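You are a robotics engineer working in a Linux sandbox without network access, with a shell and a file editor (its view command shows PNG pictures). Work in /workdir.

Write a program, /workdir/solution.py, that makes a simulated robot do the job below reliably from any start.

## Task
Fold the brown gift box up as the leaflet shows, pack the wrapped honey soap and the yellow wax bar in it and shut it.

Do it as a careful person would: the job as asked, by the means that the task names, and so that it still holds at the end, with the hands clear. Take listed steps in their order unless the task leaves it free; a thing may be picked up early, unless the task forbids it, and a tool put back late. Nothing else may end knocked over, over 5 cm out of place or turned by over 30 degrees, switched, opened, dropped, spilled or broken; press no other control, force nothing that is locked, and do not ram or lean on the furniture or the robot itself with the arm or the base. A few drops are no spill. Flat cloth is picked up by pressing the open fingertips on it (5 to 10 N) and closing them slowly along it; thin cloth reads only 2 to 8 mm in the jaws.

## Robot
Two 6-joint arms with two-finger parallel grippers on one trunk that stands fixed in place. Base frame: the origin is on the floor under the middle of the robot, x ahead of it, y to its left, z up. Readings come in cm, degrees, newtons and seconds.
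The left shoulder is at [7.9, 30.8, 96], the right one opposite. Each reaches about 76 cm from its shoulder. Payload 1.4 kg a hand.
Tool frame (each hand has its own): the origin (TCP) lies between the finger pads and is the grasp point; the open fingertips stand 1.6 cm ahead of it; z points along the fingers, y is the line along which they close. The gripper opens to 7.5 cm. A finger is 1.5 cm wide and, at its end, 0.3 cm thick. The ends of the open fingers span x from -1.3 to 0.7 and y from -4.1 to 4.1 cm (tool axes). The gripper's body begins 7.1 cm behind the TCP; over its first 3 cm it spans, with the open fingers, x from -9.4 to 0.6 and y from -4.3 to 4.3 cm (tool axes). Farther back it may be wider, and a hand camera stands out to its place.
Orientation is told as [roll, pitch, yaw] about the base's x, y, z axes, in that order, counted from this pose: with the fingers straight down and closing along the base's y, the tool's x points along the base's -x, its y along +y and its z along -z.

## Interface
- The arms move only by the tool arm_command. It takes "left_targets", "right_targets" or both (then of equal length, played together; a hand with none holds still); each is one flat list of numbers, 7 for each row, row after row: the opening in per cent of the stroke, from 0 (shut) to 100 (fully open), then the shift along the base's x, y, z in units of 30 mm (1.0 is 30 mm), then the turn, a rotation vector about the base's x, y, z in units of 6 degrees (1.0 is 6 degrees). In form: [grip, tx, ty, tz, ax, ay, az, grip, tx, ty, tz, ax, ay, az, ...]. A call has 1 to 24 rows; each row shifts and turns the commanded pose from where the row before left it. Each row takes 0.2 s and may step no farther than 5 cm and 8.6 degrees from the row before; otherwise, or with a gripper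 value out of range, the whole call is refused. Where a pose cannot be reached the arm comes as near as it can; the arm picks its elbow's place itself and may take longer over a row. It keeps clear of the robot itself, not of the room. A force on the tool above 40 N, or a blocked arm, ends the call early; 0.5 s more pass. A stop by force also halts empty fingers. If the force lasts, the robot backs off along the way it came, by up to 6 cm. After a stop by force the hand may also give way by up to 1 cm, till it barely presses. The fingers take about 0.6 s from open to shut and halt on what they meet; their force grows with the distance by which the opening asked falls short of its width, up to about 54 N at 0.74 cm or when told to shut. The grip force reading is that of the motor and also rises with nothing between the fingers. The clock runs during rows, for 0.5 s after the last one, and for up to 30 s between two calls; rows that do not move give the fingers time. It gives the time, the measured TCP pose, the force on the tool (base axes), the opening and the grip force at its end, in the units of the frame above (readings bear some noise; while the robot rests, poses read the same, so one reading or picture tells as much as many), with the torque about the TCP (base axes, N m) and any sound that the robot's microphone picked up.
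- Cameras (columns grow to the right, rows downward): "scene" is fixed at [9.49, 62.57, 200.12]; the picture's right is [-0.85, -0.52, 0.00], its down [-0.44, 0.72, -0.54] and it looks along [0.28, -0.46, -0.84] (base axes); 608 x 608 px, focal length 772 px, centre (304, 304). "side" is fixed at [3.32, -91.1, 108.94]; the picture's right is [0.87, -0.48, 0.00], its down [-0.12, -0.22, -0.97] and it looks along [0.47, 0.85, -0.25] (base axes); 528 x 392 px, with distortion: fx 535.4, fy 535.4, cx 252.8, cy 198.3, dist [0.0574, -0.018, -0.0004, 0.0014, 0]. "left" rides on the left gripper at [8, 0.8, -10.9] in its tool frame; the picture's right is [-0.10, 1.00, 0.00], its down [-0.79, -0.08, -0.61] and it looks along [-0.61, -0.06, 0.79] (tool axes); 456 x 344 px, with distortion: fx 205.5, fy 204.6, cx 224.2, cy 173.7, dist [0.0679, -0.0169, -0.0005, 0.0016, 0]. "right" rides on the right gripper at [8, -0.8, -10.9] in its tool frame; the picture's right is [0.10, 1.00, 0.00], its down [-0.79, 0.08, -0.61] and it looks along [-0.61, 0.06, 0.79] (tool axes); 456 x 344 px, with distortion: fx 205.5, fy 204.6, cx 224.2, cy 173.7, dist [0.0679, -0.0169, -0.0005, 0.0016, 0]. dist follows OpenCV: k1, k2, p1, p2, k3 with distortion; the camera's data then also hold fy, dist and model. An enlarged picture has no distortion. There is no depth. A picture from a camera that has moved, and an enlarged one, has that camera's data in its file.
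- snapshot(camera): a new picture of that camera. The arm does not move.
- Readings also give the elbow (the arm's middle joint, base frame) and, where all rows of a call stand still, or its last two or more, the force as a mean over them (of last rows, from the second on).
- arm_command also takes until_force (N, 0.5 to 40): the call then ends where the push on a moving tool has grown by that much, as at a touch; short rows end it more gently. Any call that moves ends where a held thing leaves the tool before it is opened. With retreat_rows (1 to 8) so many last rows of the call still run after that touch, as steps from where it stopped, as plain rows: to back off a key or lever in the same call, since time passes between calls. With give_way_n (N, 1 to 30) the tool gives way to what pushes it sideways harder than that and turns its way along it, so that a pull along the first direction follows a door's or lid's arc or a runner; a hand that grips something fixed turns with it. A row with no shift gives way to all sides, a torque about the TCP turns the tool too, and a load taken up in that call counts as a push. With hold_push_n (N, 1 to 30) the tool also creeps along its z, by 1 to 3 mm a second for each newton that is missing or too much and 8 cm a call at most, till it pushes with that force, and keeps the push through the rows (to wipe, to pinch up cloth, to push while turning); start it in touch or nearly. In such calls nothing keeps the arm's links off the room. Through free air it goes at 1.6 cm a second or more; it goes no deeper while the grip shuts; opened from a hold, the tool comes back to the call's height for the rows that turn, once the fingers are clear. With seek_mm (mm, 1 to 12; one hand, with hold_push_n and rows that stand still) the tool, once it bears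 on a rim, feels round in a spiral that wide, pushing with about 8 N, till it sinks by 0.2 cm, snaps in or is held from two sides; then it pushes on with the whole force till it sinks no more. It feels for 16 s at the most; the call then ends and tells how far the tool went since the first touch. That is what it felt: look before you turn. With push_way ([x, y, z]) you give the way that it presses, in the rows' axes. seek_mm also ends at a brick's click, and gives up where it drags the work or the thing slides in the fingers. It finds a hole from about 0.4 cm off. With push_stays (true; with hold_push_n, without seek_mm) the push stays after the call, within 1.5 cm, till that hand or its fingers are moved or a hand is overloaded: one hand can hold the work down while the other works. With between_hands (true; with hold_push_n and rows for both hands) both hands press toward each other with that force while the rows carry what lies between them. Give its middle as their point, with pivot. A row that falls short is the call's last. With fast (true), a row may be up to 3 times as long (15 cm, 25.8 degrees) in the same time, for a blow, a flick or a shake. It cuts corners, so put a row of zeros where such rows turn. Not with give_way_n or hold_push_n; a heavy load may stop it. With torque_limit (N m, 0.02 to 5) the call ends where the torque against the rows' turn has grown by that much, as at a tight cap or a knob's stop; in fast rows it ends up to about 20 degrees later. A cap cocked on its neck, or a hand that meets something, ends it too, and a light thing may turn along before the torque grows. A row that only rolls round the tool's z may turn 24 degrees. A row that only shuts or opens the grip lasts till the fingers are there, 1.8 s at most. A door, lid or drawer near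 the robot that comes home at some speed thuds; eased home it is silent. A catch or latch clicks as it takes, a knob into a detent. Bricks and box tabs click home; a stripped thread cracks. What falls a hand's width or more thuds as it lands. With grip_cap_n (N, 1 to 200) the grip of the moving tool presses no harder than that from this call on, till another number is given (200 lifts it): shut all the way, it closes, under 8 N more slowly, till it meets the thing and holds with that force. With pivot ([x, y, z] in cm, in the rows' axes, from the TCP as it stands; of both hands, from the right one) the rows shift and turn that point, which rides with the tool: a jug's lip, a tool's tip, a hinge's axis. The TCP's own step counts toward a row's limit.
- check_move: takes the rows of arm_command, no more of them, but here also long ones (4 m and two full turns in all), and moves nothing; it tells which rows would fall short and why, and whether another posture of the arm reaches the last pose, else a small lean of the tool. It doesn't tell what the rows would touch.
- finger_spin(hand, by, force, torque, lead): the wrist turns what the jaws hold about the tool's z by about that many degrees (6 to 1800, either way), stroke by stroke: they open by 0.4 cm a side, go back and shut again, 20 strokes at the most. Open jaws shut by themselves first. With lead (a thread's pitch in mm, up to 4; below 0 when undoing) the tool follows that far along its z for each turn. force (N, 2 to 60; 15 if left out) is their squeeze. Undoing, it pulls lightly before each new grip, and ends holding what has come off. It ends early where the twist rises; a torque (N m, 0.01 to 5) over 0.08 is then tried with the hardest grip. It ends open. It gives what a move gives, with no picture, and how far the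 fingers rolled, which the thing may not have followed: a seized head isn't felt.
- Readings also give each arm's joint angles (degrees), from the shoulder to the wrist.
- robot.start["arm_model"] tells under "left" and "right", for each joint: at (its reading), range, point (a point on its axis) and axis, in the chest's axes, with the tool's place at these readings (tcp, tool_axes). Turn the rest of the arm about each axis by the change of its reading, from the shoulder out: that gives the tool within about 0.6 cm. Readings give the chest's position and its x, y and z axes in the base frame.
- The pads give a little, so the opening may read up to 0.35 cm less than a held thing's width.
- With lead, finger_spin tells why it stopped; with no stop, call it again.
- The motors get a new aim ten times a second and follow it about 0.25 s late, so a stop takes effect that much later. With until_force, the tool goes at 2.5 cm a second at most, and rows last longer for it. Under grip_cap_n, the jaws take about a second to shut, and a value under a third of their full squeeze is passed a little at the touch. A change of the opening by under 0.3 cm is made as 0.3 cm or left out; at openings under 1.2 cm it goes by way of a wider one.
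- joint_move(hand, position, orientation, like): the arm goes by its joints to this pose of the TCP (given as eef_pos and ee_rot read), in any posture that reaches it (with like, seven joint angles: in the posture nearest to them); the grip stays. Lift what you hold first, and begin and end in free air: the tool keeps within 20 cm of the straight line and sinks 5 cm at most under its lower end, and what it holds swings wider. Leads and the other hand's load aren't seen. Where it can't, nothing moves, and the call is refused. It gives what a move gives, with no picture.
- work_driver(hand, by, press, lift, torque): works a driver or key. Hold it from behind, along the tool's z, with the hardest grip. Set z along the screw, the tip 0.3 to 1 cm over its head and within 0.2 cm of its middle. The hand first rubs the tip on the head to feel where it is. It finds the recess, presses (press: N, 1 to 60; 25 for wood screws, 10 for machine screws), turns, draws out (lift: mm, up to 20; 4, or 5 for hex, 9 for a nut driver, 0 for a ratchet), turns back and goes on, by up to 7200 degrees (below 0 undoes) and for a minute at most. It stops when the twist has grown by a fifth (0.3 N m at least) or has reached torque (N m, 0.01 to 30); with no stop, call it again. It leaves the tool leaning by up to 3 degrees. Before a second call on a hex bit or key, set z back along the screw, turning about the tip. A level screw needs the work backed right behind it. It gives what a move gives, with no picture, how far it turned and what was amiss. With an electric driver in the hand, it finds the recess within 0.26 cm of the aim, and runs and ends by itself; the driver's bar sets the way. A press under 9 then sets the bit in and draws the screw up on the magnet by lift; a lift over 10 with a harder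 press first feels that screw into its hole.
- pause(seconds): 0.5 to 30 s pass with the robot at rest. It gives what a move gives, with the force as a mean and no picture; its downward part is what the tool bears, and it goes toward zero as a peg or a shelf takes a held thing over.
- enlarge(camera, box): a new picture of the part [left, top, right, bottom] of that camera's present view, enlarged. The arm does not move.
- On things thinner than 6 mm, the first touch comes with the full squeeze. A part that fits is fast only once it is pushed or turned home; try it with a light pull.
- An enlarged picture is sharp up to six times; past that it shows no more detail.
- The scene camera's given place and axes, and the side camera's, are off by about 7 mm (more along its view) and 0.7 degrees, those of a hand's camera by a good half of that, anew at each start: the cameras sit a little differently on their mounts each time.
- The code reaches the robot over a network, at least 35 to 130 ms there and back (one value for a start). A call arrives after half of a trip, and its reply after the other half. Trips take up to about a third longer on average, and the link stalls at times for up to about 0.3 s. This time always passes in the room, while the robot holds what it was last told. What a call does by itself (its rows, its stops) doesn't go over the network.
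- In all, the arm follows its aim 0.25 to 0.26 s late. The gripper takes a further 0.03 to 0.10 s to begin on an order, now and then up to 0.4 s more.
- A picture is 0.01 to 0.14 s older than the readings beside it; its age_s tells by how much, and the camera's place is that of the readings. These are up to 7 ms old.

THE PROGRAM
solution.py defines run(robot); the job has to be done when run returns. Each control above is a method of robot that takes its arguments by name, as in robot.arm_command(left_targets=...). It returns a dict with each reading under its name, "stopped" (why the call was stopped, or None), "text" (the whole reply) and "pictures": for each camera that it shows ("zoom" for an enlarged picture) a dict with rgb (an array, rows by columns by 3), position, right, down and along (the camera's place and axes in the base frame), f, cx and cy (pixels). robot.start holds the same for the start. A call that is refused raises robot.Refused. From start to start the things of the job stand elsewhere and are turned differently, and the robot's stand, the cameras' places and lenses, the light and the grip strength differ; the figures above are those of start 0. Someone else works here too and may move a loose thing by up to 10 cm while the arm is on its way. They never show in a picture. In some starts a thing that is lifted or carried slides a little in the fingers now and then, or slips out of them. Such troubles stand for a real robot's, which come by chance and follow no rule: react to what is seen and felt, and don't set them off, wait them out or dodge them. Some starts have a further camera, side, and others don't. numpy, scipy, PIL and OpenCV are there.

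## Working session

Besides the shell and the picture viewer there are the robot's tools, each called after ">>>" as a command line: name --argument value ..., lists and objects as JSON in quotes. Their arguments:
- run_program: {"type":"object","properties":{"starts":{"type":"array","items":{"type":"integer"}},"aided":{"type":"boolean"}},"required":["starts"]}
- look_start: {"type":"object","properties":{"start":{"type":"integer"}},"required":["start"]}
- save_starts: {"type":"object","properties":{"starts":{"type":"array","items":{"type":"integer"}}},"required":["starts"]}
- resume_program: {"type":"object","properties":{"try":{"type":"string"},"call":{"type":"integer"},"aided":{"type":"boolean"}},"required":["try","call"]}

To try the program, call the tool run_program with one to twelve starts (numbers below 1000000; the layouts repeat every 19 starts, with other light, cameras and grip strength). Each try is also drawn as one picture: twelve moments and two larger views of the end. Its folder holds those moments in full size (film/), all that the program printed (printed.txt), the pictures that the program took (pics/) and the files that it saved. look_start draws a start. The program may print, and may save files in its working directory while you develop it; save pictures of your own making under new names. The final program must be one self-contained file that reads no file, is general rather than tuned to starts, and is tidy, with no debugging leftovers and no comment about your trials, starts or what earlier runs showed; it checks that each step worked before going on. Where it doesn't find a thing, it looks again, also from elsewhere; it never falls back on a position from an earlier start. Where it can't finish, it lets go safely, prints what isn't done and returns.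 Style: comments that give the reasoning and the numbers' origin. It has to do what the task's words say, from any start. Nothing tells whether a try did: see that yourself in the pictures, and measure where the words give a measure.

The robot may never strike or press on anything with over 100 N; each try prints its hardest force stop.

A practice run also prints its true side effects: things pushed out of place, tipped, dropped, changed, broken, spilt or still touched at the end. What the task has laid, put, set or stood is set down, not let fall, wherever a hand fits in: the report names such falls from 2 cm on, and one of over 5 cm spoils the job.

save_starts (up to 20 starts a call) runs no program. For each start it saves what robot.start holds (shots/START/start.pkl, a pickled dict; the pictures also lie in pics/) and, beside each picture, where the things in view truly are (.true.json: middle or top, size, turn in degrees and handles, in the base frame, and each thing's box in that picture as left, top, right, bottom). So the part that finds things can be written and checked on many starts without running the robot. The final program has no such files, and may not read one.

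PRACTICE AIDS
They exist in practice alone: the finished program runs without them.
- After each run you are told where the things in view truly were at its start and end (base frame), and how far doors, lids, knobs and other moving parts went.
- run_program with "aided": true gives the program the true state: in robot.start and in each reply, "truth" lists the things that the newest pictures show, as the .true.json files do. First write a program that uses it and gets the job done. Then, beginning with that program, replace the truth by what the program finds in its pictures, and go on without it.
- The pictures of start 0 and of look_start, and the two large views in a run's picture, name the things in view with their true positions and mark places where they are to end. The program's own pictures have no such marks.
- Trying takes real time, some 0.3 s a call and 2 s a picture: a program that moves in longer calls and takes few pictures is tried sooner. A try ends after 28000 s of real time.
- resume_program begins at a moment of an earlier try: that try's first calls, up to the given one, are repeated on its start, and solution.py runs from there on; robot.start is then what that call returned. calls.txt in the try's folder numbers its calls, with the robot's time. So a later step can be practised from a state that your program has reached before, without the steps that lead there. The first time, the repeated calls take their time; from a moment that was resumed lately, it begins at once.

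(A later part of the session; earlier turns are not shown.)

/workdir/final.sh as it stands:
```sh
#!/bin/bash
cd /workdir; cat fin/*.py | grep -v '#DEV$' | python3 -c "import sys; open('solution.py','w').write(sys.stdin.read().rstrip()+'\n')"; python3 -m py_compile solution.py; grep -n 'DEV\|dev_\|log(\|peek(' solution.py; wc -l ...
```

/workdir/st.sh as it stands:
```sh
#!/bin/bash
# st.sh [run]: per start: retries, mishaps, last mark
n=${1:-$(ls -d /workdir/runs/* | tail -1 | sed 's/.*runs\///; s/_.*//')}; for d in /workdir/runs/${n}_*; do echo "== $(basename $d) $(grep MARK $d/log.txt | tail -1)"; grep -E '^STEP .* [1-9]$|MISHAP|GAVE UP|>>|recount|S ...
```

>>> run_program --starts '[373,377,378,379,380,381,382,383,384,385]' --aided true

```text
start 373: the program ran to its end; ended at 1100 s after 656 calls; force stops 0; side effects: none; picture: runs/125_start373/film.png
truly, at the start (base frame, cm): brown gift box middle [36.1, 12.3, 74.1], turned 79.0 degrees; wrapped honey soap middle [51.8, 46.3, 75.0], turned 100.0 degrees; brown gift box inside top [35.7, 12.4, 74.3], turned 79.0 degrees; yellow wax bar middle [45.2, -20.5, 74.8], turned 93.0 degrees; brown gift box left inner wall middle [32.3, -6.7, 74.1], turned to 0.0 degrees (shut 90.0, open 0.0); brown gift box left wall top middle [33.0, -3.3, 74.1], turned to 0.0 degrees (shut 90.0, open 0.0); brown gift box left back ear middle [25.6, 2.8, 74.1], turned to 0.0 degrees (shut 90.0, open 0.0); brown gift box left outer wall middle [33.7, 0.1, 74.1], turned to -0.0 degrees (shut 90.0, open 0.0); brown gift box left lid wing middle [17.4, 5.3, 74.1], turned to 0.0 degrees (shut 90.0, open 0.0); brown gift box left front ear middle [42.1, -0.5, 74.1], turned to -0.0 degrees (shut 90.0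, open 0.0); brown gift box back wall middle [27.7, 14.0, 74.1], turned to -0.0 degrees (shut 90.0, open 0.0); brown gift box lid middle [19.5, 15.6, 74.1], turned to -0.0 degrees (shut 90.0, open 0.0); brown gift box front wall middle [44.5, 10.7, 74.1], turned to 0.0 degrees (shut 90.0, open 0.0); brown gift box tuck flap middle [11.6, 17.2, 74.1], turned to -0.0 degrees (shut 90.0, open 0.0); brown gift box right back ear middle [30.1, 25.1, 74.1], turned to 0.0 degrees (shut 90.0, open 0.0); brown gift box right lid wing middle [21.5, 26.0, 74.1], turned to 0.0 degrees (shut 90.0, open 0.0)
truly, at the end (base frame, cm): brown gift box middle [37.7, -0.1, 74.1], turned -89.0 degrees; wrapped honey soap middle [38.3, 2.5, 75.3], turned -178.0 degrees; brown gift box inside top [38.1, -0.1, 74.3], turned -89.0 degrees; yellow wax bar middle [38.7, -3.7, 75.1], turned -1.0 degrees; brown gift box left wall top middle [37.6, 8.9, 80.5], turned to 83.7 degrees (shut 90.0, open 0.0); brown gift box right wall top middle [37.9, -9.1, 80.5], turned to 82.7 degrees (shut 90.0, open 0.0); brown gift box left outer wall middle [37.6, 9.3, 77.3], turned to 89.6 degrees (shut 90.0, open 0.0); brown gift box left front ear middle [34.6, 8.9, 77.2], turned to 89.5 degrees (shut 90.0, open 0.0); brown gift box left inner wall middle [37.6, 8.6, 77.4], turned to 95.6 degrees (shut 90.0, open 0.0); brown gift box left back ear middle [40.6, 9.0, 77.1], turned to 89.5 degrees (shut 90.0, open 0.0); brown gift box right outer wall middle [37.9, -9.4, 77.3], turned to 89.6 degrees (shut 90.0, open 0.0); brown gift box right front ear middle [34.8, -9.1, 77.2], turned to 89.5 degrees (shut 90.0, open 0.0); brown gift box left lid wing middle [37.7, 7.6, 78.0], turned to 103.0 degrees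 (shut 90.0, open 0.0); brown gift box right inner wall middle [37.9, -8.7, 77.4], turned to 96.6 degrees (shut 90.0, open 0.0); brown gift box right back ear middle [40.8, -9.1, 77.1], turned to 89.5 degrees (shut 90.0, open 0.0); brown gift box right lid wing middle [38.0, -7.8, 77.9], turned to 101.2 degrees (shut 90.0, open 0.0)
truly, parts that move: brown gift box left inner wall turns from 90 (shut) to 0 (open) degrees: 0 at the start, -0.2 to 107.2 on the way, 95.6 at the end; brown gift box left wall top turns from 90 (shut) to 0 (open) degrees: 0 at the start, -0.3 to 99.3 on the way, 83.7 at the end; brown gift box left back ear turns from 90 (shut) to 0 (open) degrees: 0 at the start, -23.8 to 142.1 on the way, 89.5 at the end; brown gift box left outer wall turns from 90 (shut) to 0 (open) degrees: -0 at the start, -0 to 90.4 on the way, 89.6 at the end; brown gift box left lid wing turns from 90 (shut) to 0 (open) degrees: 0 at the start, 0 to 172 on the way, 103 at the end; brown gift box left front ear turns from 90 (shut) to 0 (open) degrees: -0 at the start, -8.3 to 146.7 on the way, 89.5 at the end; brown gift box back wall turns from 90 (shut) to 0 (open) degrees: -0 at the start, -0.1 to 145 on the way, 91.2 at the end; brown gift box lid turns from 90 (shut) to 0 (open) degrees: -0 at the start, -5.2 to 91.3 on the way, 91.3 at the end
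The box is folded, packed and shut.

start 377: the program ran to its end; ended at 1160 s after 696 calls; force stops 1, the hardest at 40 N; side effects: none; picture: runs/125_start377/film.png
truly, at the start (base frame, cm): brown gift box middle [42.6, -4.9, 74.1], turned -51.0 degrees; wrapped honey soap middle [24.4, 34.5, 75.0], turned -150.0 degrees; brown gift box inside top [42.9, -4.6, 74.3], turned -51.0 degrees; yellow wax bar middle [35.3, -30.1, 74.8], turned 12.0 degrees; brown gift box front wall middle [36.0, -10.2, 74.1], turned to 0.0 degrees (shut 90.0, open 0.0); brown gift box left inner wall middle [30.4, 10.2, 74.1], turned to 0.0 degrees (shut 90.0, open 0.0); brown gift box left wall top middle [32.6, 7.6, 74.1], turned to 0.0 degrees (shut 90.0, open 0.0); brown gift box left outer wall middle [34.8, 4.9, 74.1], turned to -0.0 degrees (shut 90.0, open 0.0); brown gift box left front ear middle [28.9, -1.3, 74.1], turned to -0.0 degrees (shut 90.0, open 0.0); brown gift box right front ear middle [43.2, -19.0, 74.1], turned to -0.0 degrees (shut 90.0, open 0.0); brown gift box left back ear middle [42.0, 9.2, 74.1], turned to 0.0 degrees (shut 90.0, open 0.0); brown gift box right outer wall middle [50.4, -14.6, 74.1], turned to -0.0 degrees (shut 90.0, open 0.0); brown gift box right wall top middle [52.6, -17.3, 74.1], turned to 0.0 degrees (shut 90.0, open 0.0); brown gift box back wall middle [49.3, 0.5, 74.1], turned to -0.0 degrees (shut 90.0, open 0.0); brown gift box left lid wing middle [49.2, 13.9, 74.1], turned to 0.0 degrees (shut 90.0, open 0.0); brown gift box right inner wall middle [54.8, -20.0, 74.1], turned to 0.0 degrees (shut 90.0, open 0.0)
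truly, at the end (base frame, cm): brown gift box middle [37.3, 0.9, 74.1], turned -88.0 degrees; wrapped honey soap middle [38.1, 3.5, 75.3], turned -178.0 degrees; brown gift box inside top [37.7, 0.9, 74.3], turned -88.0 degrees; yellow wax bar middle [38.0, -2.6, 75.1], turned 1.0 degrees; brown gift box left wall top middle [36.9, 9.9, 80.5], turned to 81.6 degrees (shut 90.0, open 0.0); brown gift box right wall top middle [37.6, -8.1, 80.5], turned to 82.2 degrees (shut 90.0, open 0.0); brown gift box left outer wall middle [36.9, 10.3, 77.3], turned to 89.6 degrees (shut 90.0, open 0.0); brown gift box left front ear middle [33.9, 9.8, 77.2], turned to 89.5 degrees (shut 90.0, open 0.0); brown gift box left inner wall middle [36.9, 9.5, 77.5], turned to 97.7 degrees (shut 90.0, open 0.0); brown gift box left back ear middle [39.9, 10.0, 77.1], turned to 89.5 degrees (shut 90.0, open 0.0); brown gift box left lid wing middle [37.1, 8.7, 77.9], turned to 101.3 degrees (shut 90.0, open 0.0); brown gift box right outer wall middle [37.6, -8.4, 77.3], turned to 89.6 degrees (shut 90.0, open 0.0); brown gift box right front ear middle [34.5, -8.2, 77.2], turned to 89.5 degrees (shut 90.0, open 0.0); brown gift box right inner wall middle [37.6, -7.7, 77.4], turned to 97.1 degrees (shut 90.0, open 0.0); brown gift box right back ear middle [40.5, -8.0, 77.1], turned to 89.5 degrees (shut 90.0, open 0.0); brown gift box right lid wing middle [37.7, -6.8, 77.9], turned to 101.4 degrees (shut 90.0, open 0.0)
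truly, parts that move: brown gift box front wall turns from 90 (shut) to 0 (open) degrees: 0 at the start, 0 to 138.7 on the way, 89.2 at the end; brown gift box left inner wall turns from 90 (shut) to 0 (open) degrees: 0 at the start, -0.3 to 111.4 on the way, 97.7 at the end; brown gift box left wall top turns from 90 (shut) to 0 (open) degrees: 0 at the start, -0.4 to 99.2 on the way, 81.6 at the end; brown gift box left outer wall turns from 90 (shut) to 0 (open) degrees: -0 at the start, -0 to 90.4 on the way, 89.6 at the end; brown gift box left front ear turns from 90 (shut) to 0 (open) degrees: -0 at the start, -7.8 to 145.2 on the way, 89.5 at the end; brown gift box right front ear turns from 90 (shut) to 0 (open) degrees: -0 at the start, -7.8 to 147.3 on the way, 89.5 at the end; brown gift box left back ear turns from 90 (shut) to 0 (open) degrees: 0 at the start, -21.8 to 138.6 on the way, 89.5 at the end; brown gift box right outer wall turns from 90 (shut) to 0 (open) degrees: -0 at the start, -0 to 90.4 on the way, 89.6 at the end
Trying to lock the left side: the move was stopped: stopped in row 1 (right hand): the force on the tool passed its limit at 40 N (the readings are from after the stop); the commanded pose is now the measured one.
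The box is folded, packed and shut.

start 378: the program ran to its end; ended at 1122 s after 649 calls; force stops 0; side effects: none; picture: runs/125_start378/film.png
truly, at the start (base frame, cm): brown gift box middle [42.2, -5.4, 74.1], turned -156.0 degrees; wrapped honey soap middle [45.5, 31.0, 75.0], turned 53.0 degrees; brown gift box inside top [42.4, -5.7, 74.3], turned -156.0 degrees; yellow wax bar middle [37.3, -38.2, 74.8], turned -165.0 degrees; brown gift box front wall middle [38.7, 2.4, 74.1], turned to 0.0 degrees (shut 90.0, open 0.0); brown gift box right front ear middle [28.4, -2.4, 74.1], turned to -0.0 degrees (shut 90.0, open 0.0); brown gift box left front ear middle [49.1, 7.0, 74.1], turned to -0.0 degrees (shut 90.0, open 0.0); brown gift box right wall top middle [27.7, -12.0, 74.1], turned to -0.0 degrees (shut 90.0, open 0.0); brown gift box right outer wall middle [30.8, -10.5, 74.1], turned to -0.0 degrees (shut 90.0, open 0.0); brown gift box right inner wall middle [24.5, -13.4, 74.1], turned to -0.0 degrees (shut 90.0, open 0.0); brown gift box right back ear middle [35.3, -17.7, 74.1], turned to 0.0 degrees (shut 90.0, open 0.0); brown gift box right lid wing middle [39.6, -25.2, 74.1], turned to 0.0 degrees (shut 90.0, open 0.0); brown gift box left outer wall middle [53.6, -0.2, 74.1], turned to -0.0 degrees (shut 90.0, open 0.0); brown gift box back wall middle [45.8, -13.2, 74.1], turned to -0.0 degrees (shut 90.0, open 0.0); brown gift box left wall top middle [56.8, 1.2, 74.1], turned to 0.0 degrees (shut 90.0, open 0.0); brown gift box lid middle [49.2, -20.8, 74.1], turned to -0.0 degrees (shut 90.0, open 0.0)
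truly, at the end (base frame, cm): brown gift box middle [36.8, 0.3, 74.1], turned -90.0 degrees; wrapped honey soap middle [37.6, 3.3, 75.3], turned 1.0 degrees; brown gift box inside top [37.2, 0.3, 74.3], turned -90.0 degrees; yellow wax bar middle [37.4, -3.4, 75.1], turned 180.0 degrees; brown gift box left wall top middle [36.8, 9.4, 80.5], turned to 81.2 degrees (shut 90.0, open 0.0); brown gift box right wall top middle [36.8, -8.7, 80.5], turned to 82.3 degrees (shut 90.0, open 0.0); brown gift box left outer wall middle [36.8, 9.7, 77.3], turned to 89.6 degrees (shut 90.0, open 0.0); brown gift box left front ear middle [33.8, 9.4, 77.2], turned to 89.5 degrees (shut 90.0, open 0.0); brown gift box left inner wall middle [36.8, 9.0, 77.5], turned to 98.1 degrees (shut 90.0, open 0.0); brown gift box left back ear middle [39.8, 9.4, 77.1], turned to 89.5 degrees (shut 90.0, open 0.0); brown gift box right outer wall middle [36.8, -9.0, 77.3], turned to 89.6 degrees (shut 90.0, open 0.0); brown gift box left lid wing middle [36.9, 8.1, 77.9], turned to 101.3 degrees (shut 90.0, open 0.0); brown gift box right front ear middle [33.8, -8.7, 77.2], turned to 89.5 degrees (shut 90.0, open 0.0); brown gift box right inner wall middle [36.8, -8.3, 77.4], turned to 97.0 degrees (shut 90.0, open 0.0); brown gift box right back ear middle [39.8, -8.7, 77.1], turned to 89.5 degrees (shut 90.0, open 0.0); brown gift box right lid wing middle [36.9, -7.3, 78.0], turned to 102.8 degrees (shut 90.0, open 0.0)
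truly, parts that move: brown gift box front wall turns from 90 (shut) to 0 (open) degrees: 0 at the start, 0 to 137.9 on the way, 89.2 at the end; brown gift box right front ear turns from 90 (shut) to 0 (open) degrees: -0 at the start, -6.2 to 148.7 on the way, 89.5 at the end; brown gift box left front ear turns from 90 (shut) to 0 (open) degrees: -0 at the start, -6.2 to 146.4 on the way, 89.5 at the end; brown gift box right wall top turns from 90 (shut) to 0 (open) degrees: -0 at the start, -0.1 to 98.7 on the way, 82.3 at the end; brown gift box right outer wall turns from 90 (shut) to 0 (open) degrees: -0 at the start, -0.7 to 90.4 on the way, 89.6 at the end; brown gift box right inner wall turns from 90 (shut) to 0 (open) degrees: -0 at the start, -0 to 109 on the way, 97 at the end; brown gift box right back ear turns from 90 (shut) to 0 (open) degrees: 0 at the start, -20.6 to 140.3 on the way, 89.5 at the end; brown gift box right lid wing turns from 90 (shut) to 0 (open) degrees: 0 at the start, 0 to 171.8 on the way, 102.8 at the end
The box is folded, packed and shut.

start 379: the program ran to its end; ended at 1130 s after 673 calls; force stops 0; side effects: none; picture: runs/125_start379/film.png
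truly, at the start (base frame, cm): brown gift box middle [31.5, 3.9, 74.1], turned -142.0 degrees; wrapped honey soap middle [26.1, 34.9, 75.0], turned -174.0 degrees; brown gift box inside top [31.7, 3.6, 74.3], turned -142.0 degrees; yellow wax bar middle [26.7, -25.9, 74.8], turned 35.0 degrees; brown gift box front wall middle [26.3, 10.6, 74.1], turned to 0.0 degrees (shut 90.0, open 0.0); brown gift box left front ear middle [35.4, 17.5, 74.1], turned to -0.0 degrees (shut 90.0, open 0.0); brown gift box right back ear middle [27.6, -9.7, 74.1], turned to 0.0 degrees (shut 90.0, open 0.0); brown gift box right outer wall middle [21.6, -3.7, 74.1], turned to -0.0 degrees (shut 90.0, open 0.0); brown gift box right wall top middle [18.8, -5.9, 74.1], turned to 0.0 degrees (shut 90.0, open 0.0); brown gift box right inner wall middle [16.1, -8.0, 74.1], turned to 0.0 degrees (shut 90.0, open 0.0); brown gift box left outer wall middle [41.4, 11.5, 74.1], turned to -0.0 degrees (shut 90.0, open 0.0); brown gift box back wall middle [36.7, -2.9, 74.1], turned to -0.0 degrees (shut 90.0, open 0.0); brown gift box right lid wing middle [33.5, -16.0, 74.1], turned to 0.0 degrees (shut 90.0, open 0.0); brown gift box right front ear middle [17.3, 3.6, 74.1], turned to -0.0 degrees (shut 90.0, open 0.0); brown gift box left wall top middle [44.1, 13.6, 74.1], turned to 0.0 degrees (shut 90.0, open 0.0); brown gift box lid middle [41.8, -9.5, 74.1], turned to -0.0 degrees (shut 90.0, open 0.0)
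truly, at the end (base frame, cm): brown gift box middle [36.4, 0.6, 74.1], turned -89.0 degrees; wrapped honey soap middle [37.2, 3.5, 75.3], turned -179.0 degrees; brown gift box inside top [36.8, 0.6, 74.3], turned -89.0 degrees; yellow wax bar middle [37.3, -3.0, 75.1], turned 0.0 degrees; brown gift box left wall top middle [36.3, 9.6, 80.5], turned to 83.3 degrees (shut 90.0, open 0.0); brown gift box right wall top middle [36.5, -8.5, 80.5], turned to 82.4 degrees (shut 90.0, open 0.0); brown gift box left outer wall middle [36.3, 9.9, 77.3], turned to 89.6 degrees (shut 90.0, open 0.0); brown gift box left front ear middle [33.2, 9.5, 77.2], turned to 89.5 degrees (shut 90.0, open 0.0); brown gift box left inner wall middle [36.3, 9.2, 77.4], turned to 96.0 degrees (shut 90.0, open 0.0); brown gift box left back ear middle [39.2, 9.6, 77.1], turned to 89.5 degrees (shut 90.0, open 0.0); brown gift box left lid wing middle [36.4, 8.4, 77.9], turned to 99.4 degrees (shut 90.0, open 0.0); brown gift box right outer wall middle [36.5, -8.8, 77.3], turned to 89.6 degrees (shut 90.0, open 0.0); brown gift box right front ear middle [33.4, -8.5, 77.2], turned to 89.5 degrees (shut 90.0, open 0.0); brown gift box right inner wall middle [36.5, -8.1, 77.4], turned to 96.9 degrees (shut 90.0, open 0.0); brown gift box right back ear middle [39.4, -8.4, 77.1], turned to 89.5 degrees (shut 90.0, open 0.0); brown gift box right lid wing middle [36.6, -7.2, 77.9], turned to 100.5 degrees (shut 90.0, open 0.0)
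truly, parts that move: brown gift box front wall turns from 90 (shut) to 0 (open) degrees: 0 at the start, 0 to 137.4 on the way, 89.2 at the end; brown gift box left front ear turns from 90 (shut) to 0 (open) degrees: -0 at the start, -5.1 to 145.8 on the way, 89.5 at the end; brown gift box right back ear turns from 90 (shut) to 0 (open) degrees: 0 at the start, -21.6 to 142 on the way, 89.5 at the end; brown gift box right outer wall turns from 90 (shut) to 0 (open) degrees: -0 at the start, -0 to 90.4 on the way, 89.6 at the end; brown gift box right wall top turns from 90 (shut) to 0 (open) degrees: 0 at the start, 0 to 98.9 on the way, 82.4 at the end; brown gift box right inner wall turns from 90 (shut) to 0 (open) degrees: 0 at the start, 0 to 111.1 on the way, 96.9 at the end; brown gift box left outer wall turns from 90 (shut) to 0 (open) degrees: -0 at the start, -0 to 90.4 on the way, 89.6 at the end; brown gift box back wall turns from 90 (shut) to 0 (open) degrees: -0 at the start, -0.1 to 144.2 on the way, 91.2 at the end
The box is folded, packed and shut.

start 380: the program ran to its end; ended at 1138 s after 656 calls; force stops 0; side effects: none; picture: runs/125_start380/film.png
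truly, at the start (base frame, cm): brown gift box middle [43.5, -10.7, 74.1], turned -52.0 degrees; wrapped honey soap middle [69.2, 17.1, 75.0], turned -170.0 degrees; brown gift box inside top [43.8, -10.4, 74.3], turned -52.0 degrees; yellow wax bar middle [55.1, -43.3, 74.8], turned -160.0 degrees; brown gift box left inner wall middle [31.7, 4.7, 74.1], turned to 0.0 degrees (shut 90.0, open 0.0); brown gift box right front ear middle [43.8, -24.8, 74.1], turned to -0.0 degrees (shut 90.0, open 0.0); brown gift box left wall top middle [33.8, 2.0, 74.1], turned to 0.0 degrees (shut 90.0, open 0.0); brown gift box left lid wing middle [50.6, 8.0, 74.1], turned to 0.0 degrees (shut 90.0, open 0.0)
truly, at the end (base frame, cm): brown gift box middle [36.7, 0.9, 74.1], turned -90.0 degrees; wrapped honey soap middle [37.8, 3.7, 75.3], turned -180.0 degrees; brown gift box inside top [37.1, 0.9, 74.3], turned -90.0 degrees; yellow wax bar middle [37.4, -2.7, 75.1], turned -179.0 degrees; brown gift box left wall top middle [36.6, 9.9, 80.5], turned to 82.2 degrees (shut 90.0, open 0.0); brown gift box right wall top middle [36.7, -8.2, 80.5], turned to 81.1 degrees (shut 90.0, open 0.0); brown gift box left outer wall middle [36.6, 10.2, 77.3], turned to 89.6 degrees (shut 90.0, open 0.0); brown gift box left front ear middle [33.6, 9.8, 77.2], turned to 89.5 degrees (shut 90.0, open 0.0); brown gift box left inner wall middle [36.6, 9.5, 77.4], turned to 97.1 degrees (shut 90.0, open 0.0); brown gift box left back ear middle [39.6, 9.9, 77.1], turned to 89.5 degrees (shut 90.0, open 0.0); brown gift box right outer wall middle [36.8, -8.5, 77.3], turned to 89.6 degrees (shut 90.0, open 0.0); brown gift box left lid wing middle [36.8, 8.7, 77.9], turned to 98.7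 degrees (shut 90.0, open 0.0); brown gift box right front ear middle [33.7, -8.2, 77.2], turned to 89.5 degrees (shut 90.0, open 0.0); brown gift box right inner wall middle [36.7, -7.8, 77.5], turned to 98.1 degrees (shut 90.0, open 0.0); brown gift box right back ear middle [39.7, -8.1, 77.1], turned to 89.5 degrees (shut 90.0, open 0.0); brown gift box right lid wing middle [36.9, -6.8, 78.0], turned to 102.7 degrees (shut 90.0, open 0.0)
truly, parts that move: brown gift box left inner wall turns from 90 (shut) to 0 (open) degrees: 0 at the start, 0 to 106.7 on the way, 97.1 at the end; brown gift box right front ear turns from 90 (shut) to 0 (open) degrees: -0 at the start, -7.7 to 147.6 on the way, 89.5 at the end; brown gift box left wall top turns from 90 (shut) to 0 (open) degrees: 0 at the start, -0.1 to 99.4 on the way, 82.2 at the end; brown gift box left lid wing turns from 90 (shut) to 0 (open) degrees: 0 at the start, 0 to 164.7 on the way, 98.7 at the end; brown gift box left back ear turns from 90 (shut) to 0 (open) degrees: 0 at the start, -20.4 to 140.8 on the way, 89.5 at the end; brown gift box left outer wall turns from 90 (shut) to 0 (open) degrees: -0 at the start, -0.4 to 90.4 on the way, 89.6 at the end; brown gift box front wall turns from 90 (shut) to 0 (open) degrees: 0 at the start, 0 to 138.6 on the way, 89.3 at the end; brown gift box right wall top turns from 90 (shut) to 0 (open) degrees: 0 at the start, -0.1 to 98.1 on the way, 81.1 at the end
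The box is folded, packed and shut.

start 381: the program ran to its end; ended at 1121 s after 670 calls; force stops 0; side effects: none; picture: runs/125_start381/film.png
truly, at the start (base frame, cm): brown gift box middle [35.6, -8.9, 74.1], turned -98.0 degrees; wrapped honey soap middle [48.4, 18.2, 75.0], turned 131.0 degrees; brown gift box inside top [36.0, -9.0, 74.3], turned -98.0 degrees; yellow wax bar middle [48.1, -35.0, 74.8], turned -161.0 degrees; brown gift box right wall top middle [33.4, -24.8, 74.1], turned to 0.0 degrees (shut 90.0, open 0.0); brown gift box right inner wall middle [33.0, -28.2, 74.1], turned to 0.0 degrees (shut 90.0, open 0.0); brown gift box right outer wall middle [33.9, -21.3, 74.1], turned to -0.0 degrees (shut 90.0, open 0.0); brown gift box right back ear middle [42.4, -21.3, 74.1], turned to 0.0 degrees (shut 90.0, open 0.0); brown gift box right front ear middle [25.7, -19.1, 74.1], turned to -0.0 degrees (shut 90.0, open 0.0); brown gift box right lid wing middle [51.0, -21.6, 74.1], turned to 0.0 degrees (shut 90.0, open 0.0); brown gift box back wall middle [44.1, -10.1, 74.1], turned to -0.0 degrees (shut 90.0, open 0.0); brown gift box front wall middle [27.1, -7.8, 74.1], turned to 0.0 degrees (shut 90.0, open 0.0); brown gift box lid middle [52.4, -11.2, 74.1], turned to -0.0 degrees (shut 90.0, open 0.0); brown gift box tuck flap middle [60.3, -12.3, 74.1], turned to -0.0 degrees (shut 90.0, open 0.0); brown gift box left back ear middle [45.4, 1.2, 74.1], turned to 0.0 degrees (shut 90.0, open 0.0); brown gift box left outer wall middle [37.3, 3.5, 74.1], turned to -0.0 degrees (shut 90.0, open 0.0)
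truly, at the end (base frame, cm): brown gift box middle [36.3, -0.4, 74.1], turned -90.0 degrees; wrapped honey soap middle [37.0, 2.6, 75.3], turned -180.0 degrees; brown gift box inside top [36.7, -0.4, 74.3], turned -90.0 degrees; yellow wax bar middle [36.8, -3.9, 75.1], turned 179.0 degrees; brown gift box right wall top middle [36.3, -9.4, 80.5], turned to 81.9 degrees (shut 90.0, open 0.0); brown gift box left wall top middle [36.3, 8.7, 80.5], turned to 82.2 degrees (shut 90.0, open 0.0); brown gift box right outer wall middle [36.3, -9.7, 77.3], turned to 89.6 degrees (shut 90.0, open 0.0); brown gift box left outer wall middle [36.3, 9.0, 77.3], turned to 89.6 degrees (shut 90.0, open 0.0); brown gift box left front ear middle [33.3, 8.7, 77.2], turned to 89.5 degrees (shut 90.0, open 0.0); brown gift box right back ear middle [39.3, -9.4, 77.1], turned to 89.5 degrees (shut 90.0, open 0.0); brown gift box left inner wall middle [36.3, 8.3, 77.4], turned to 97.1 degrees (shut 90.0, open 0.0); brown gift box right lid wing middle [36.4, -8.1, 77.9], turned to 101.4 degrees (shut 90.0, open 0.0); brown gift box left back ear middle [39.3, 8.7, 77.1], turned to 89.5 degrees (shut 90.0, open 0.0); brown gift box left lid wing middle [36.5, 7.4, 77.9], turned to 101.4 degrees (shut 90.0, open 0.0); brown gift box lid middle [36.4, -0.4, 80.2], turned to 91.4 degrees (shut 90.0, open 0.0); brown gift box front wall middle [30.9, -0.3, 77.3], turned to 89.2 degrees (shut 90.0, open 0.0)
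truly, parts that move: brown gift box right wall top turns from 90 (shut) to 0 (open) degrees: 0 at the start, -0.1 to 98.7 on the way, 81.9 at the end; brown gift box right inner wall turns from 90 (shut) to 0 (open) degrees: 0 at the start, 0 to 110.7 on the way, 97.4 at the end; brown gift box right outer wall turns from 90 (shut) to 0 (open) degrees: -0 at the start, -0.1 to 90.4 on the way, 89.6 at the end; brown gift box right back ear turns from 90 (shut) to 0 (open) degrees: 0 at the start, -21.5 to 139.2 on the way, 89.5 at the end; brown gift box right front ear turns from 90 (shut) to 0 (open) degrees: -0 at the start, -6.3 to 148 on the way, 89.5 at the end; brown gift box right lid wing turns from 90 (shut) to 0 (open) degrees: 0 at the start, 0 to 169.2 on the way, 101.4 at the end; brown gift box back wall turns from 90 (shut) to 0 (open) degrees: -0 at the start, -0.1 to 144.1 on the way, 91.2 at the end; brown gift box front wall turns from 90 (shut) to 0 (open) degrees: 0 at the start, 0 to 138 on the way, 89.2 at the end
The box is folded, packed and shut.

start 382: the program ran to its end; ended at 1096 s after 669 calls; force stops 0; side effects: none; picture: runs/125_start382/film.png
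truly, at the start (base frame, cm): brown gift box middle [37.4, -2.8, 74.1], turned -103.0 degrees; wrapped honey soap middle [39.5, 24.8, 75.0], turned -9.0 degrees; brown gift box inside top [37.8, -2.9, 74.3], turned -103.0 degrees; yellow wax bar middle [48.8, -34.9, 74.8], turned 13.0 degrees; brown gift box left front ear middle [31.7, 10.2, 74.1], turned to -0.0 degrees (shut 90.0, open 0.0); brown gift box front wall middle [29.1, -0.9, 74.1], turned to 0.0 degrees (shut 90.0, open 0.0); brown gift box left outer wall middle [40.2, 9.4, 74.1], turned to -0.0 degrees (shut 90.0, open 0.0); brown gift box left wall top middle [40.9, 12.8, 74.1], turned to 0.0 degrees (shut 90.0, open 0.0); brown gift box left inner wall middle [41.7, 16.2, 74.1], turned to 0.0 degrees (shut 90.0, open 0.0); brown gift box right front ear middle [26.7, -12.0, 74.1], turned to -0.0 degrees (shut 90.0, open 0.0); brown gift box left back ear middle [48.1, 6.5, 74.1], turned to 0.0 degrees (shut 90.0, open 0.0); brown gift box back wall middle [45.8, -4.7, 74.1], turned to -0.0 degrees (shut 90.0, open 0.0); brown gift box right outer wall middle [34.7, -15.0, 74.1], turned to -0.0 degrees (shut 90.0, open 0.0); brown gift box right wall top middle [33.9, -18.4, 74.1], turned to 0.0 degrees (shut 90.0, open 0.0); brown gift box right back ear middle [43.1, -15.7, 74.1], turned to 0.0 degrees (shut 90.0, open 0.0); brown gift box right inner wall middle [33.2, -21.7, 74.1], turned to 0.0 degrees (shut 90.0, open 0.0)
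truly, at the end (base frame, cm): brown gift box middle [37.7, 0.5, 74.1], turned -89.0 degrees; wrapped honey soap middle [38.4, 3.3, 75.3], turned 1.0 degrees; brown gift box inside top [38.1, 0.5, 74.3], turned -89.0 degrees; yellow wax bar middle [38.7, -2.8, 75.1], turned 1.0 degrees; brown gift box left wall top middle [37.6, 9.5, 80.5], turned to 82.3 degrees (shut 90.0, open 0.0); brown gift box right wall top middle [37.8, -8.5, 80.5], turned to 83.0 degrees (shut 90.0, open 0.0); brown gift box left outer wall middle [37.6, 9.9, 77.3], turned to 89.6 degrees (shut 90.0, open 0.0); brown gift box left front ear middle [34.5, 9.5, 77.2], turned to 89.5 degrees (shut 90.0, open 0.0); brown gift box left inner wall middle [37.6, 9.2, 77.4], turned to 97.0 degrees (shut 90.0, open 0.0); brown gift box left back ear middle [40.5, 9.6, 77.1], turned to 89.5 degrees (shut 90.0, open 0.0); brown gift box right outer wall middle [37.8, -8.8, 77.3], turned to 89.6 degrees (shut 90.0, open 0.0); brown gift box right front ear middle [34.8, -8.5, 77.2], turned to 89.5 degrees (shut 90.0, open 0.0); brown gift box left lid wing middle [37.7, 8.2, 78.0], turned to 103.0 degrees (shut 90.0, open 0.0); brown gift box right inner wall middle [37.8, -8.1, 77.4], turned to 96.3 degrees (shut 90.0, open 0.0); brown gift box right back ear middle [40.8, -8.4, 77.1], turned to 89.5 degrees (shut 90.0, open 0.0); brown gift box right lid wing middle [37.9, -7.2, 77.9], turned to 100.9 degrees (shut 90.0, open 0.0)
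truly, parts that move: brown gift box left front ear turns from 90 (shut) to 0 (open) degrees: -0 at the start, -10.1 to 145.7 on the way, 89.5 at the end; brown gift box front wall turns from 90 (shut) to 0 (open) degrees: 0 at the start, 0 to 139.8 on the way, 89.3 at the end; brown gift box left outer wall turns from 90 (shut) to 0 (open) degrees: -0 at the start, -0 to 90.4 on the way, 89.6 at the end; brown gift box left wall top turns from 90 (shut) to 0 (open) degrees: 0 at the start, -0.2 to 99.2 on the way, 82.3 at the end; brown gift box left inner wall turns from 90 (shut) to 0 (open) degrees: 0 at the start, -0.1 to 111.7 on the way, 97 at the end; brown gift box right front ear turns from 90 (shut) to 0 (open) degrees: -0 at the start, -10.1 to 149.8 on the way, 89.5 at the end; brown gift box left back ear turns from 90 (shut) to 0 (open) degrees: 0 at the start, -22.7 to 142.9 on the way, 89.5 at the end; brown gift box back wall turns from 90 (shut) to 0 (open) degrees: -0 at the start, -0.1 to 144.6 on the way, 91.1 at the end
The box is folded, packed and shut.

start 383: the program ran to its end; ended at 1098 s after 645 calls; force stops 0; side effects: none; picture: runs/125_start383/film.png
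truly, at the start (base frame, cm): brown gift box middle [45.7, -14.7, 74.1], turned -32.0 degrees; wrapped honey soap middle [59.3, 33.1, 75.0], turned 125.0 degrees; brown gift box inside top [45.9, -14.3, 74.3], turned -32.0 degrees; yellow wax bar middle [59.4, -39.1, 74.8], turned 84.0 degrees; brown gift box right front ear middle [50.9, -27.8, 74.1], turned to -0.0 degrees (shut 90.0, open 0.0); brown gift box front wall middle [41.2, -21.9, 74.1], turned to 0.0 degrees (shut 90.0, open 0.0)
truly, at the end (base frame, cm): brown gift box middle [37.3, 1.2, 74.1], turned -90.0 degrees; wrapped honey soap middle [38.0, 4.0, 75.3], turned 180.0 degrees; brown gift box inside top [37.7, 1.2, 74.3], turned -90.0 degrees; yellow wax bar middle [37.7, -2.4, 75.1], turned -1.0 degrees; brown gift box left wall top middle [37.3, 10.2, 80.5], turned to 83.6 degrees (shut 90.0, open 0.0); brown gift box left outer wall middle [37.3, 10.5, 77.3], turned to 89.6 degrees (shut 90.0, open 0.0); brown gift box left front ear middle [34.2, 10.2, 77.2], turned to 89.5 degrees (shut 90.0, open 0.0); brown gift box left inner wall middle [37.3, 9.8, 77.4], turned to 95.7 degrees (shut 90.0, open 0.0); brown gift box right wall top middle [37.3, -7.9, 80.5], turned to 82.2 degrees (shut 90.0, open 0.0); brown gift box left back ear middle [40.2, 10.2, 77.1], turned to 89.5 degrees (shut 90.0, open 0.0); brown gift box left lid wing middle [37.4, 8.9, 77.9], turned to 101.3 degrees (shut 90.0, open 0.0); brown gift box right outer wall middle [37.3, -8.2, 77.3], turned to 89.6 degrees (shut 90.0, open 0.0); brown gift box right front ear middle [34.3, -7.8, 77.2], turned to 89.5 degrees (shut 90.0, open 0.0); brown gift box right inner wall middle [37.3, -7.5, 77.4], turned to 97.1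 degrees (shut 90.0, open 0.0); brown gift box right back ear middle [40.3, -7.8, 77.1], turned to 89.5 degrees (shut 90.0, open 0.0); brown gift box right lid wing middle [37.4, -6.5, 78.0], turned to 102.7 degrees (shut 90.0, open 0.0)
truly, parts that move: brown gift box right front ear turns from 90 (shut) to 0 (open) degrees: -0 at the start, -9.8 to 149.1 on the way, 89.5 at the end; brown gift box front wall turns from 90 (shut) to 0 (open) degrees: 0 at the start, 0 to 139.7 on the way, 89.3 at the end; brown gift box left lid wing turns from 90 (shut) to 0 (open) degrees: 0 at the start, 0 to 169.2 on the way, 101.3 at the end; brown gift box left back ear turns from 90 (shut) to 0 (open) degrees: 0 at the start, -22.6 to 140.1 on the way, 89.5 at the end; brown gift box tuck flap turns from 90 (shut) to 0 (open) degrees: -0 at the start, -0 to 115.2 on the way, 88.1 at the end; brown gift box left front ear turns from 90 (shut) to 0 (open) degrees: -0 at the start, -9.8 to 147.6 on the way, 89.5 at the end; brown gift box right outer wall turns from 90 (shut) to 0 (open) degrees: -0 at the start, -0 to 90.4 on the way, 89.6 at the end; brown gift box right wall top turns from 90 (shut) to 0 (open) degrees: 0 at the start, -0.1 to 99.2 on the way, 82.2 at the end
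The box is folded, packed and shut.

start 384: the program ran to its end; ended at 1167 s after 670 calls; force stops 0; side effects: none; picture: runs/125_start384/film.png
truly, at the start (base frame, cm): brown gift box middle [31.4, -1.7, 74.1], turned -27.0 degrees; wrapped honey soap middle [25.0, 23.5, 75.0], turned 52.0 degrees; brown gift box inside top [31.6, -1.3, 74.3], turned -27.0 degrees; yellow wax bar middle [23.0, -34.6, 74.8], turned 115.0 degrees; brown gift box back wall middle [35.2, 6.0, 74.1], turned to -0.0 degrees (shut 90.0, open 0.0); brown gift box left back ear middle [25.0, 10.9, 74.1], turned to 0.0 degrees (shut 90.0, open 0.0); brown gift box left lid wing middle [29.6, 18.2, 74.1], turned to 0.0 degrees (shut 90.0, open 0.0); brown gift box lid middle [39.0, 13.5, 74.1], turned to -0.0 degrees (shut 90.0, open 0.0); brown gift box right front ear middle [37.8, -14.3, 74.1], turned to -0.0 degrees (shut 90.0, open 0.0); brown gift box front wall middle [27.6, -9.3, 74.1], turned to 0.0 degrees (shut 90.0, open 0.0); brown gift box left outer wall middle [20.2, 3.9, 74.1], turned to -0.0 degrees (shut 90.0, open 0.0); brown gift box tuck flap middle [42.6, 20.7, 74.1], turned to -0.0 degrees (shut 90.0, open 0.0); brown gift box left wall top middle [17.1, 5.5, 74.1], turned to -0.0 degrees (shut 90.0, open 0.0); brown gift box right outer wall middle [42.6, -7.3, 74.1], turned to -0.0 degrees (shut 90.0, open 0.0); brown gift box right lid wing middle [48.4, 8.8, 74.1], turned to 0.0 degrees (shut 90.0, open 0.0); brown gift box right wall top middle [45.7, -8.8, 74.1], turned to 0.0 degrees (shut 90.0, open 0.0)
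truly, at the end (base frame, cm): brown gift box middle [36.2, 0.9, 74.1], turned -90.0 degrees; wrapped honey soap middle [37.3, 3.5, 75.3], turned 1.0 degrees; brown gift box inside top [36.6, 0.9, 74.3], turned -90.0 degrees; yellow wax bar middle [37.0, -2.6, 75.1], turned 179.0 degrees; brown gift box left wall top middle [36.1, 9.9, 80.5], turned to 82.8 degrees (shut 90.0, open 0.0); brown gift box right wall top middle [36.3, -8.1, 80.5], turned to 82.1 degrees (shut 90.0, open 0.0); brown gift box left outer wall middle [36.1, 10.3, 77.3], turned to 89.6 degrees (shut 90.0, open 0.0); brown gift box left front ear middle [33.1, 9.9, 77.2], turned to 89.5 degrees (shut 90.0, open 0.0); brown gift box left inner wall middle [36.1, 9.5, 77.4], turned to 96.5 degrees (shut 90.0, open 0.0); brown gift box left back ear middle [39.1, 9.9, 77.1], turned to 89.5 degrees (shut 90.0, open 0.0); brown gift box right outer wall middle [36.3, -8.4, 77.3], turned to 89.6 degrees (shut 90.0, open 0.0); brown gift box left lid wing middle [36.2, 8.7, 77.9], turned to 100.1 degrees (shut 90.0, open 0.0); brown gift box right front ear middle [33.2, -8.1, 77.2], turned to 89.5 degrees (shut 90.0, open 0.0); brown gift box right inner wall middle [36.3, -7.7, 77.4], turned to 97.2 degrees (shut 90.0, open 0.0); brown gift box right back ear middle [39.2, -8.1, 77.1], turned to 89.5 degrees (shut 90.0, open 0.0); brown gift box right lid wing middle [36.4, -6.8, 78.0], turned to 102.7 degrees (shut 90.0, open 0.0)
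truly, parts that move: brown gift box back wall turns from 90 (shut) to 0 (open) degrees: -0 at the start, -0 to 144.7 on the way, 91.1 at the end; brown gift box left back ear turns from 90 (shut) to 0 (open) degrees: 0 at the start, -23.1 to 142.3 on the way, 89.5 at the end; brown gift box left lid wing turns from 90 (shut) to 0 (open) degrees: 0 at the start, 0 to 167 on the way, 100.1 at the end; brown gift box lid turns from 90 (shut) to 0 (open) degrees: -0 at the start, -5.2 to 91.4 on the way, 91.4 at the end; brown gift box right front ear turns from 90 (shut) to 0 (open) degrees: -0 at the start, -9.9 to 147.4 on the way, 89.5 at the end; brown gift box front wall turns from 90 (shut) to 0 (open) degrees: 0 at the start, 0 to 139.7 on the way, 89.3 at the end; brown gift box left outer wall turns from 90 (shut) to 0 (open) degrees: -0 at the start, -0 to 90.4 on the way, 89.6 at the end; brown gift box tuck flap turns from 90 (shut) to 0 (open) degrees: -0 at the start, -0 to 115.2 on the way, 88.2 at the end
The box is folded, packed and shut.

start 385: the program ran to its end; ended at 1139 s after 678 calls; force stops 0; side effects: none; picture: runs/125_start385/film.png
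truly, at the start (base frame, cm): brown gift box middle [55.5, 0.4, 74.1], turned 64.0 degrees; wrapped honey soap middle [54.9, 22.2, 75.0], turned 21.0 degrees; brown gift box inside top [55.1, 0.5, 74.3], turned 64.0 degrees; yellow wax bar middle [42.7, -31.6, 74.8], turned 129.0 degrees; brown gift box left inner wall middle [47.0, -17.1, 74.1], turned to 0.0 degrees (shut 90.0, open 0.0); brown gift box left back ear middle [42.9, -6.2, 74.1], turned to 0.0 degrees (shut 90.0, open 0.0); brown gift box left wall top middle [48.5, -14.0, 74.1], turned to 0.0 degrees (shut 90.0, open 0.0); brown gift box left lid wing middle [35.6, -1.7, 74.1], turned to 0.0 degrees (shut 90.0, open 0.0); brown gift box left outer wall middle [50.0, -10.9, 74.1], turned to -0.0 degrees (shut 90.0, open 0.0); brown gift box left front ear middle [58.1, -13.5, 74.1], turned to -0.0 degrees (shut 90.0, open 0.0); brown gift box back wall middle [47.8, 4.1, 74.1], turned to -0.0 degrees (shut 90.0, open 0.0); brown gift box lid middle [40.2, 7.8, 74.1], turned to -0.0 degrees (shut 90.0, open 0.0); brown gift box tuck flap middle [33.0, 11.3, 74.1], turned to -0.0 degrees (shut 90.0, open 0.0); brown gift box front wall middle [63.1, -3.3, 74.1], turned to 0.0 degrees (shut 90.0, open 0.0); brown gift box right lid wing middle [44.8, 17.2, 74.1], turned to 0.0 degrees (shut 90.0, open 0.0); brown gift box right back ear middle [52.9, 14.3, 74.1], turned to 0.0 degrees (shut 90.0, open 0.0)
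truly, at the end (base frame, cm): brown gift box middle [35.8, 0.9, 74.1], turned -90.0 degrees; wrapped honey soap middle [36.6, 3.5, 75.3], turned 1.0 degrees; brown gift box inside top [36.2, 0.9, 74.3], turned -90.0 degrees; yellow wax bar middle [36.4, -2.6, 75.1], turned 179.0 degrees; brown gift box left wall top middle [35.7, 9.9, 80.5], turned to 81.8 degrees (shut 90.0, open 0.0); brown gift box right wall top middle [35.8, -8.2, 80.5], turned to 81.4 degrees (shut 90.0, open 0.0); brown gift box left outer wall middle [35.7, 10.2, 77.3], turned to 89.6 degrees (shut 90.0, open 0.0); brown gift box left front ear middle [32.6, 9.9, 77.2], turned to 89.5 degrees (shut 90.0, open 0.0); brown gift box left inner wall middle [35.7, 9.5, 77.5], turned to 97.5 degrees (shut 90.0, open 0.0); brown gift box left back ear middle [38.7, 9.9, 77.1], turned to 89.5 degrees (shut 90.0, open 0.0); brown gift box left lid wing middle [35.8, 8.6, 77.9], turned to 100.7 degrees (shut 90.0, open 0.0); brown gift box right outer wall middle [35.8, -8.5, 77.3], turned to 89.6 degrees (shut 90.0, open 0.0); brown gift box right front ear middle [32.8, -8.2, 77.2], turned to 89.5 degrees (shut 90.0, open 0.0); brown gift box right inner wall middle [35.8, -7.8, 77.5], turned to 97.9 degrees (shut 90.0, open 0.0); brown gift box right back ear middle [38.8, -8.1, 77.1], turned to 89.5 degrees (shut 90.0, open 0.0); brown gift box right lid wing middle [35.9, -6.8, 78.0], turned to 103.0 degrees (shut 90.0, open 0.0)
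truly, parts that move: brown gift box left inner wall turns from 90 (shut) to 0 (open) degrees: 0 at the start, 0 to 111.4 on the way, 97.5 at the end; brown gift box left back ear turns from 90 (shut) to 0 (open) degrees: 0 at the start, -17 to 141.8 on the way, 89.5 at the end; brown gift box left wall top turns from 90 (shut) to 0 (open) degrees: 0 at the start, -0.1 to 99.2 on the way, 81.8 at the end; brown gift box left lid wing turns from 90 (shut) to 0 (open) degrees: 0 at the start, 0 to 168.5 on the way, 100.7 at the end; brown gift box left outer wall turns from 90 (shut) to 0 (open) degrees: -0 at the start, -0.6 to 90.4 on the way, 89.6 at the end; brown gift box left front ear turns from 90 (shut) to 0 (open) degrees: -0 at the start, -6.5 to 149.7 on the way, 89.5 at the end; brown gift box back wall turns from 90 (shut) to 0 (open) degrees: -0 at the start, -0 to 142.5 on the way, 91.2 at the end; brown gift box lid turns from 90 (shut) to 0 (open) degrees: -0 at the start, -4.9 to 91.3 on the way, 91.3 at the end
The box is folded, packed and shut.
```

```bash
cd /workdir && ./st.sh 125; grep -n -B14 -A25 MISHAP runs/125_start377/log.txt | cut -c1-200
```

```text
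== 125_start373 MARK shut call 656 t 1099.50 cpu 46 MB 280
  >> 625 stopped in row 4 (left hand): the held thing left the tool; the commanded pose is now the measured one
PEEK end 656 37.7 -0.1 -89.0 0.0 Rwi=101 Lwi=103
== 125_start377 MARK shut call 696 t 1159.60 cpu 48 MB 279
  >> 444 stopped in row 1 (right hand): the force on the tool passed its limit at 40 N (the readings are from after the stop); the commanded pose is now the measured one
SLACK right stopped in row 1 (right hand): the force on the tool passed its limit at 40 N (the readings are from after the stop); the commanded pose is now the measured o
MISHAP 444 the move was stopped: stopped in row 1 (right hand): the force on the tool passed its limit at 40 N (the readings are from after the stop); the commanded pose 
STEP lock the left side 1
PEEK end 696 37.3 0.9 -88.0 0.0 Rwi=101 Lwi=101
== 125_start378 MARK shut call 649 t 1121.50 cpu 45 MB 278
PEEK end 649 36.8 0.3 -90.0 0.0 Rwi=103 Lwi=101
== 125_start379 MARK shut call 673 t 1129.60 cpu 46 MB 278
PEEK end 673 36.4 0.6 -89.0 0.0 Rwi=100 Lwi=99
== 125_start380 MARK shut call 656 t 1137.40 cpu 42 MB 281
PEEK end 656 36.7 0.9 -90.0 0.0 Rwi=103 Lwi=99
== 125_start381 MARK shut call 670 t 1121.20 cpu 43 MB 280
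PEEK end 670 36.3 -0.4 -90.0 0.0 Rwi=101 Lwi=101
== 125_start382 MARK shut call 669 t 1095.40 cpu 42 MB 279
  >> 448 left hand out of reach, approached as far as the arm can: row 6 (row 6: the arm would meet the other arm; short by 0.5 cm and 1.0 degrees)
  >> 449 left hand out of reach, approached as far as the arm can: row 1 (row 1: the arm would meet the other arm; short by 1.5 cm and 2.0 degrees)
PEEK end 669 37.7 0.5 -89.0 0.0 Rwi=101 Lwi=103
== 125_start383 MARK shut call 645 t 1097.40 cpu 44 MB 279
PEEK end 645 37.3 1.2 -90.0 0.0 Rwi=103 Lwi=101
== 125_start384 MARK shut call 670 t 1166.20 cpu 45 MB 284
PEEK end 670 36.2 0.9 -90.0 0.0 Rwi=103 Lwi=100
== 125_start385 MARK shut call 678 t 1138.50 cpu 42 MB 278
  >> 386 stopped in row 2 (right hand): the held thing left the tool; the commanded pose is now the measured one
SLACK left stopped in row 2 (right hand): the held thing left the tool; the commanded pose is now the measured one
PEEK end 678 35.8 0.9 -90.0 0.0 Rwi=103 Lwi=101
75-MARK right call 404 t 695.60 cpu 31 MB 279
76-STEP lock the left side 0
77-fit85 c418 lrs q0.58/250 box 37.8 0.1 -90 (err -1.1 -0.3 0 tilt 1) tuck=23 Lou=3[4]
78-fit86 c418 lrs q0.58/250 box 37.8 0.0 -90 (err -1.1 -0.4 0 tilt 1) tuck=23 Lou=3[4]
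79-fit87 c418 lrs q0.58/250 box 37.8 0.0 -90 (err -1.1 -0.4 0 tilt 1) tuck=23 Lou=3[4]
80-fit88 c425 lrs q0.77/272 box 37.8 0.4 -89 (err -1.1 -0.0 1) Lou=36
81-fit89 c425 lrs q0.77/272 box 37.8 0.4 -89 (err -1.1 -0.0 1) Lou=36
82-fit90 c425 lrs q0.75/292 box 37.8 0.3 -89 (err -1.1 -0.1 1) Lou=36
83-  lag 430 l -4.5 -3.0 6.8 | 0.8 0.1 0.3
84-  lag 431 l -4.7 -3.0 5.7 | 0.7 0.1 -0.1
85-PEEK die 438 38.8 0.4 -90.0 0.0 front=90 back=88 Rfrea=90 Rbaea=90 Rou=90 Rto=82 Rin=97 Lfrea=90 Lbaea=90 Lou=90 Lto=99 Lin=59
86-die gap 0.85 56.00 -0.1 0.0 -0.4
87-  >> 444 stopped in row 1 (right hand): the force on the tool passed its limit at 40 N (the readings are from after the stop); the commanded pose is now the measured one
88-SLACK right stopped in row 1 (right hand): the force on the tool passed its limit at 40 N (the readings are from after the stop); the commanded pose is now the measured one
89:MISHAP 444 the move was stopped: stopped in row 1 (right hand): the force on the tool passed its limit at 40 N (the readings are from after the stop); the commanded pose is now the measured one
90-PEEK mishap 447 39.0 0.4 -89.0 0.0 front=89 Rfrea=90 Rbaea=90 Rou=90 Rto=82 Rin=97 Lfrea=90 Lbaea=90 Lou=90 Lto=73 Lin=107
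91-recount right True 0.2 0.1 0.3
92-fit91 c460 lrs q0.92/460 box 37.8 0.3 -89 (err -1.1 -0.1 -0) Lbaea=83[90] Lou=95[90] Lto=60[78] Lin=3[101]
93-STEP lock the left side 1
94-  >> 477 heard: click, click
95-seat 0.95 9.20 0.1 0.1 0.6
96-fit92 c488 lrs q0.85/466 box 37.8 0.4 -89 (err -1.1 -0.0 -0) Lfrea=80[90] Lbaea=83[90] Lto=70[81] Lin=108[98]
97-fit93 c491 lrs q0.85/481 box 37.7 0.4 -89 (err -1.2 -0.0 -0) front=90 back=86
98-MARK tray call 491 t 813.70 cpu 38 MB 279
99-STEP pack the soap and the wax bar 0
100-bar95 c494 soap l q0.99 at 40.2 38.6 1.0 -1 (err -1.2 0.2 0.0 -1)
101-fit96 c507 lrs q0.83/290 box 37.7 0.4 -89 (err -1.2 0.0 -0)
102-fit97 c521 lrs q0.88/568 box 37.8 0.4 -89 (err -1.1 -0.0 0)
103-bar99 c523 soap slr q0.92 at 38.6 3.1 1.3 1 (err -1.1 -0.0 0.0 0)
104-fit100 c526 lrs q0.84/483 box 37.8 0.4 -89 (err -1.1 0.0 0)
105-STEP pack the soap and the wax bar 1
106-bar102 c529 wax  r q1.00 at 40.2 -39.2 0.8 0 (err -1.0 -0.4 0.0 1)
107-fit103 c541 lrs q0.86/282 box 37.8 0.4 -89 (err -1.1 0.0 0)
108-fit104 c556 lrs q0.85/470 box 37.8 0.4 -89 (err -1.1 0.0 0) lid=5[-1]
109-bar106 c558 soap rl q0.97 at 38.6 3.2 1.3 1 (err -1.1 0.1 0.0 0)
110-bar108 c558 wax  rl q0.88 at 38.4 -3.1 1.1 -1 (err -0.9 -0.2 0.0 -0)
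111-fit109 c561 lrs q0.87/484 box 37.7 0.4 -89 (err -1.2 0.0 0)
112-MARK packed call 561 t 896.50 cpu 41 MB 279
113-STEP fold the right wing 0
114-fit110 c571 lrs q0.78/312 box 37.6 0.4 -89 (err -1.1 -0.1 -1) lid=4[-1]
```

```bash
cd /workdir && ./final.sh && cp solution.py old/solution_126.py && md5sum solution.py && head -20 solution.py && tail -22 solution.py && grep -n "truth\|open(\|pickle" solution.py
```

```text
606:        logs = np.log(blurred + 6)
707:                self.sample(self.light, outline.point) > np.log(68))
978:            dark = window < np.log(np.exp([np.percentile(window, 5), np.median(window[:5])]).mean())
2494 solution.py
dd315119325d8329f56486751534b6f0  solution.py
"""Fold the gift box as the leaflet shows, pack the soap and the wax bar in it, and shut it.

The steps are: lay the blank out, fold the back and front walls, fold their ears in, roll the
side walls over the ears till their tabs click, pack both bars, fold the lid's wings and its
tuck, and shut the lid. One hand holds the box while the other folds. A model of the card is
fitted to pictures after every step; a step that did not work is done again.
"""

import re
from collections import namedtuple
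from copy import copy
from functools import partial

import cv2
import numpy as np
from scipy.ndimage import distance_transform_edt, map_coordinates
from scipy.spatial.transform import Rotation

# ======================================================================================
# Geometry. Lengths are in cm, angles in degrees, forces in N; a pose is a 4x4 matrix.
                upset = False
            if step.done():
                return True
            if left:
                step.do()
        except Exception as mishap:
            print(f"Trying to {step.name}: {mishap}.")
            upset = True
    return False


def run(robot):
    job = Job(robot)
    for step in steps(job):
        if not attempt(job, step):
            print(f"Not done: could not {step.name}; the steps after that were left undone.")
            try:
                withdraw(job)
            except Trouble as trouble:
                print(f"The hands could not be withdrawn: {trouble}.")
            return
    print("The box is folded, packed and shut.")
```

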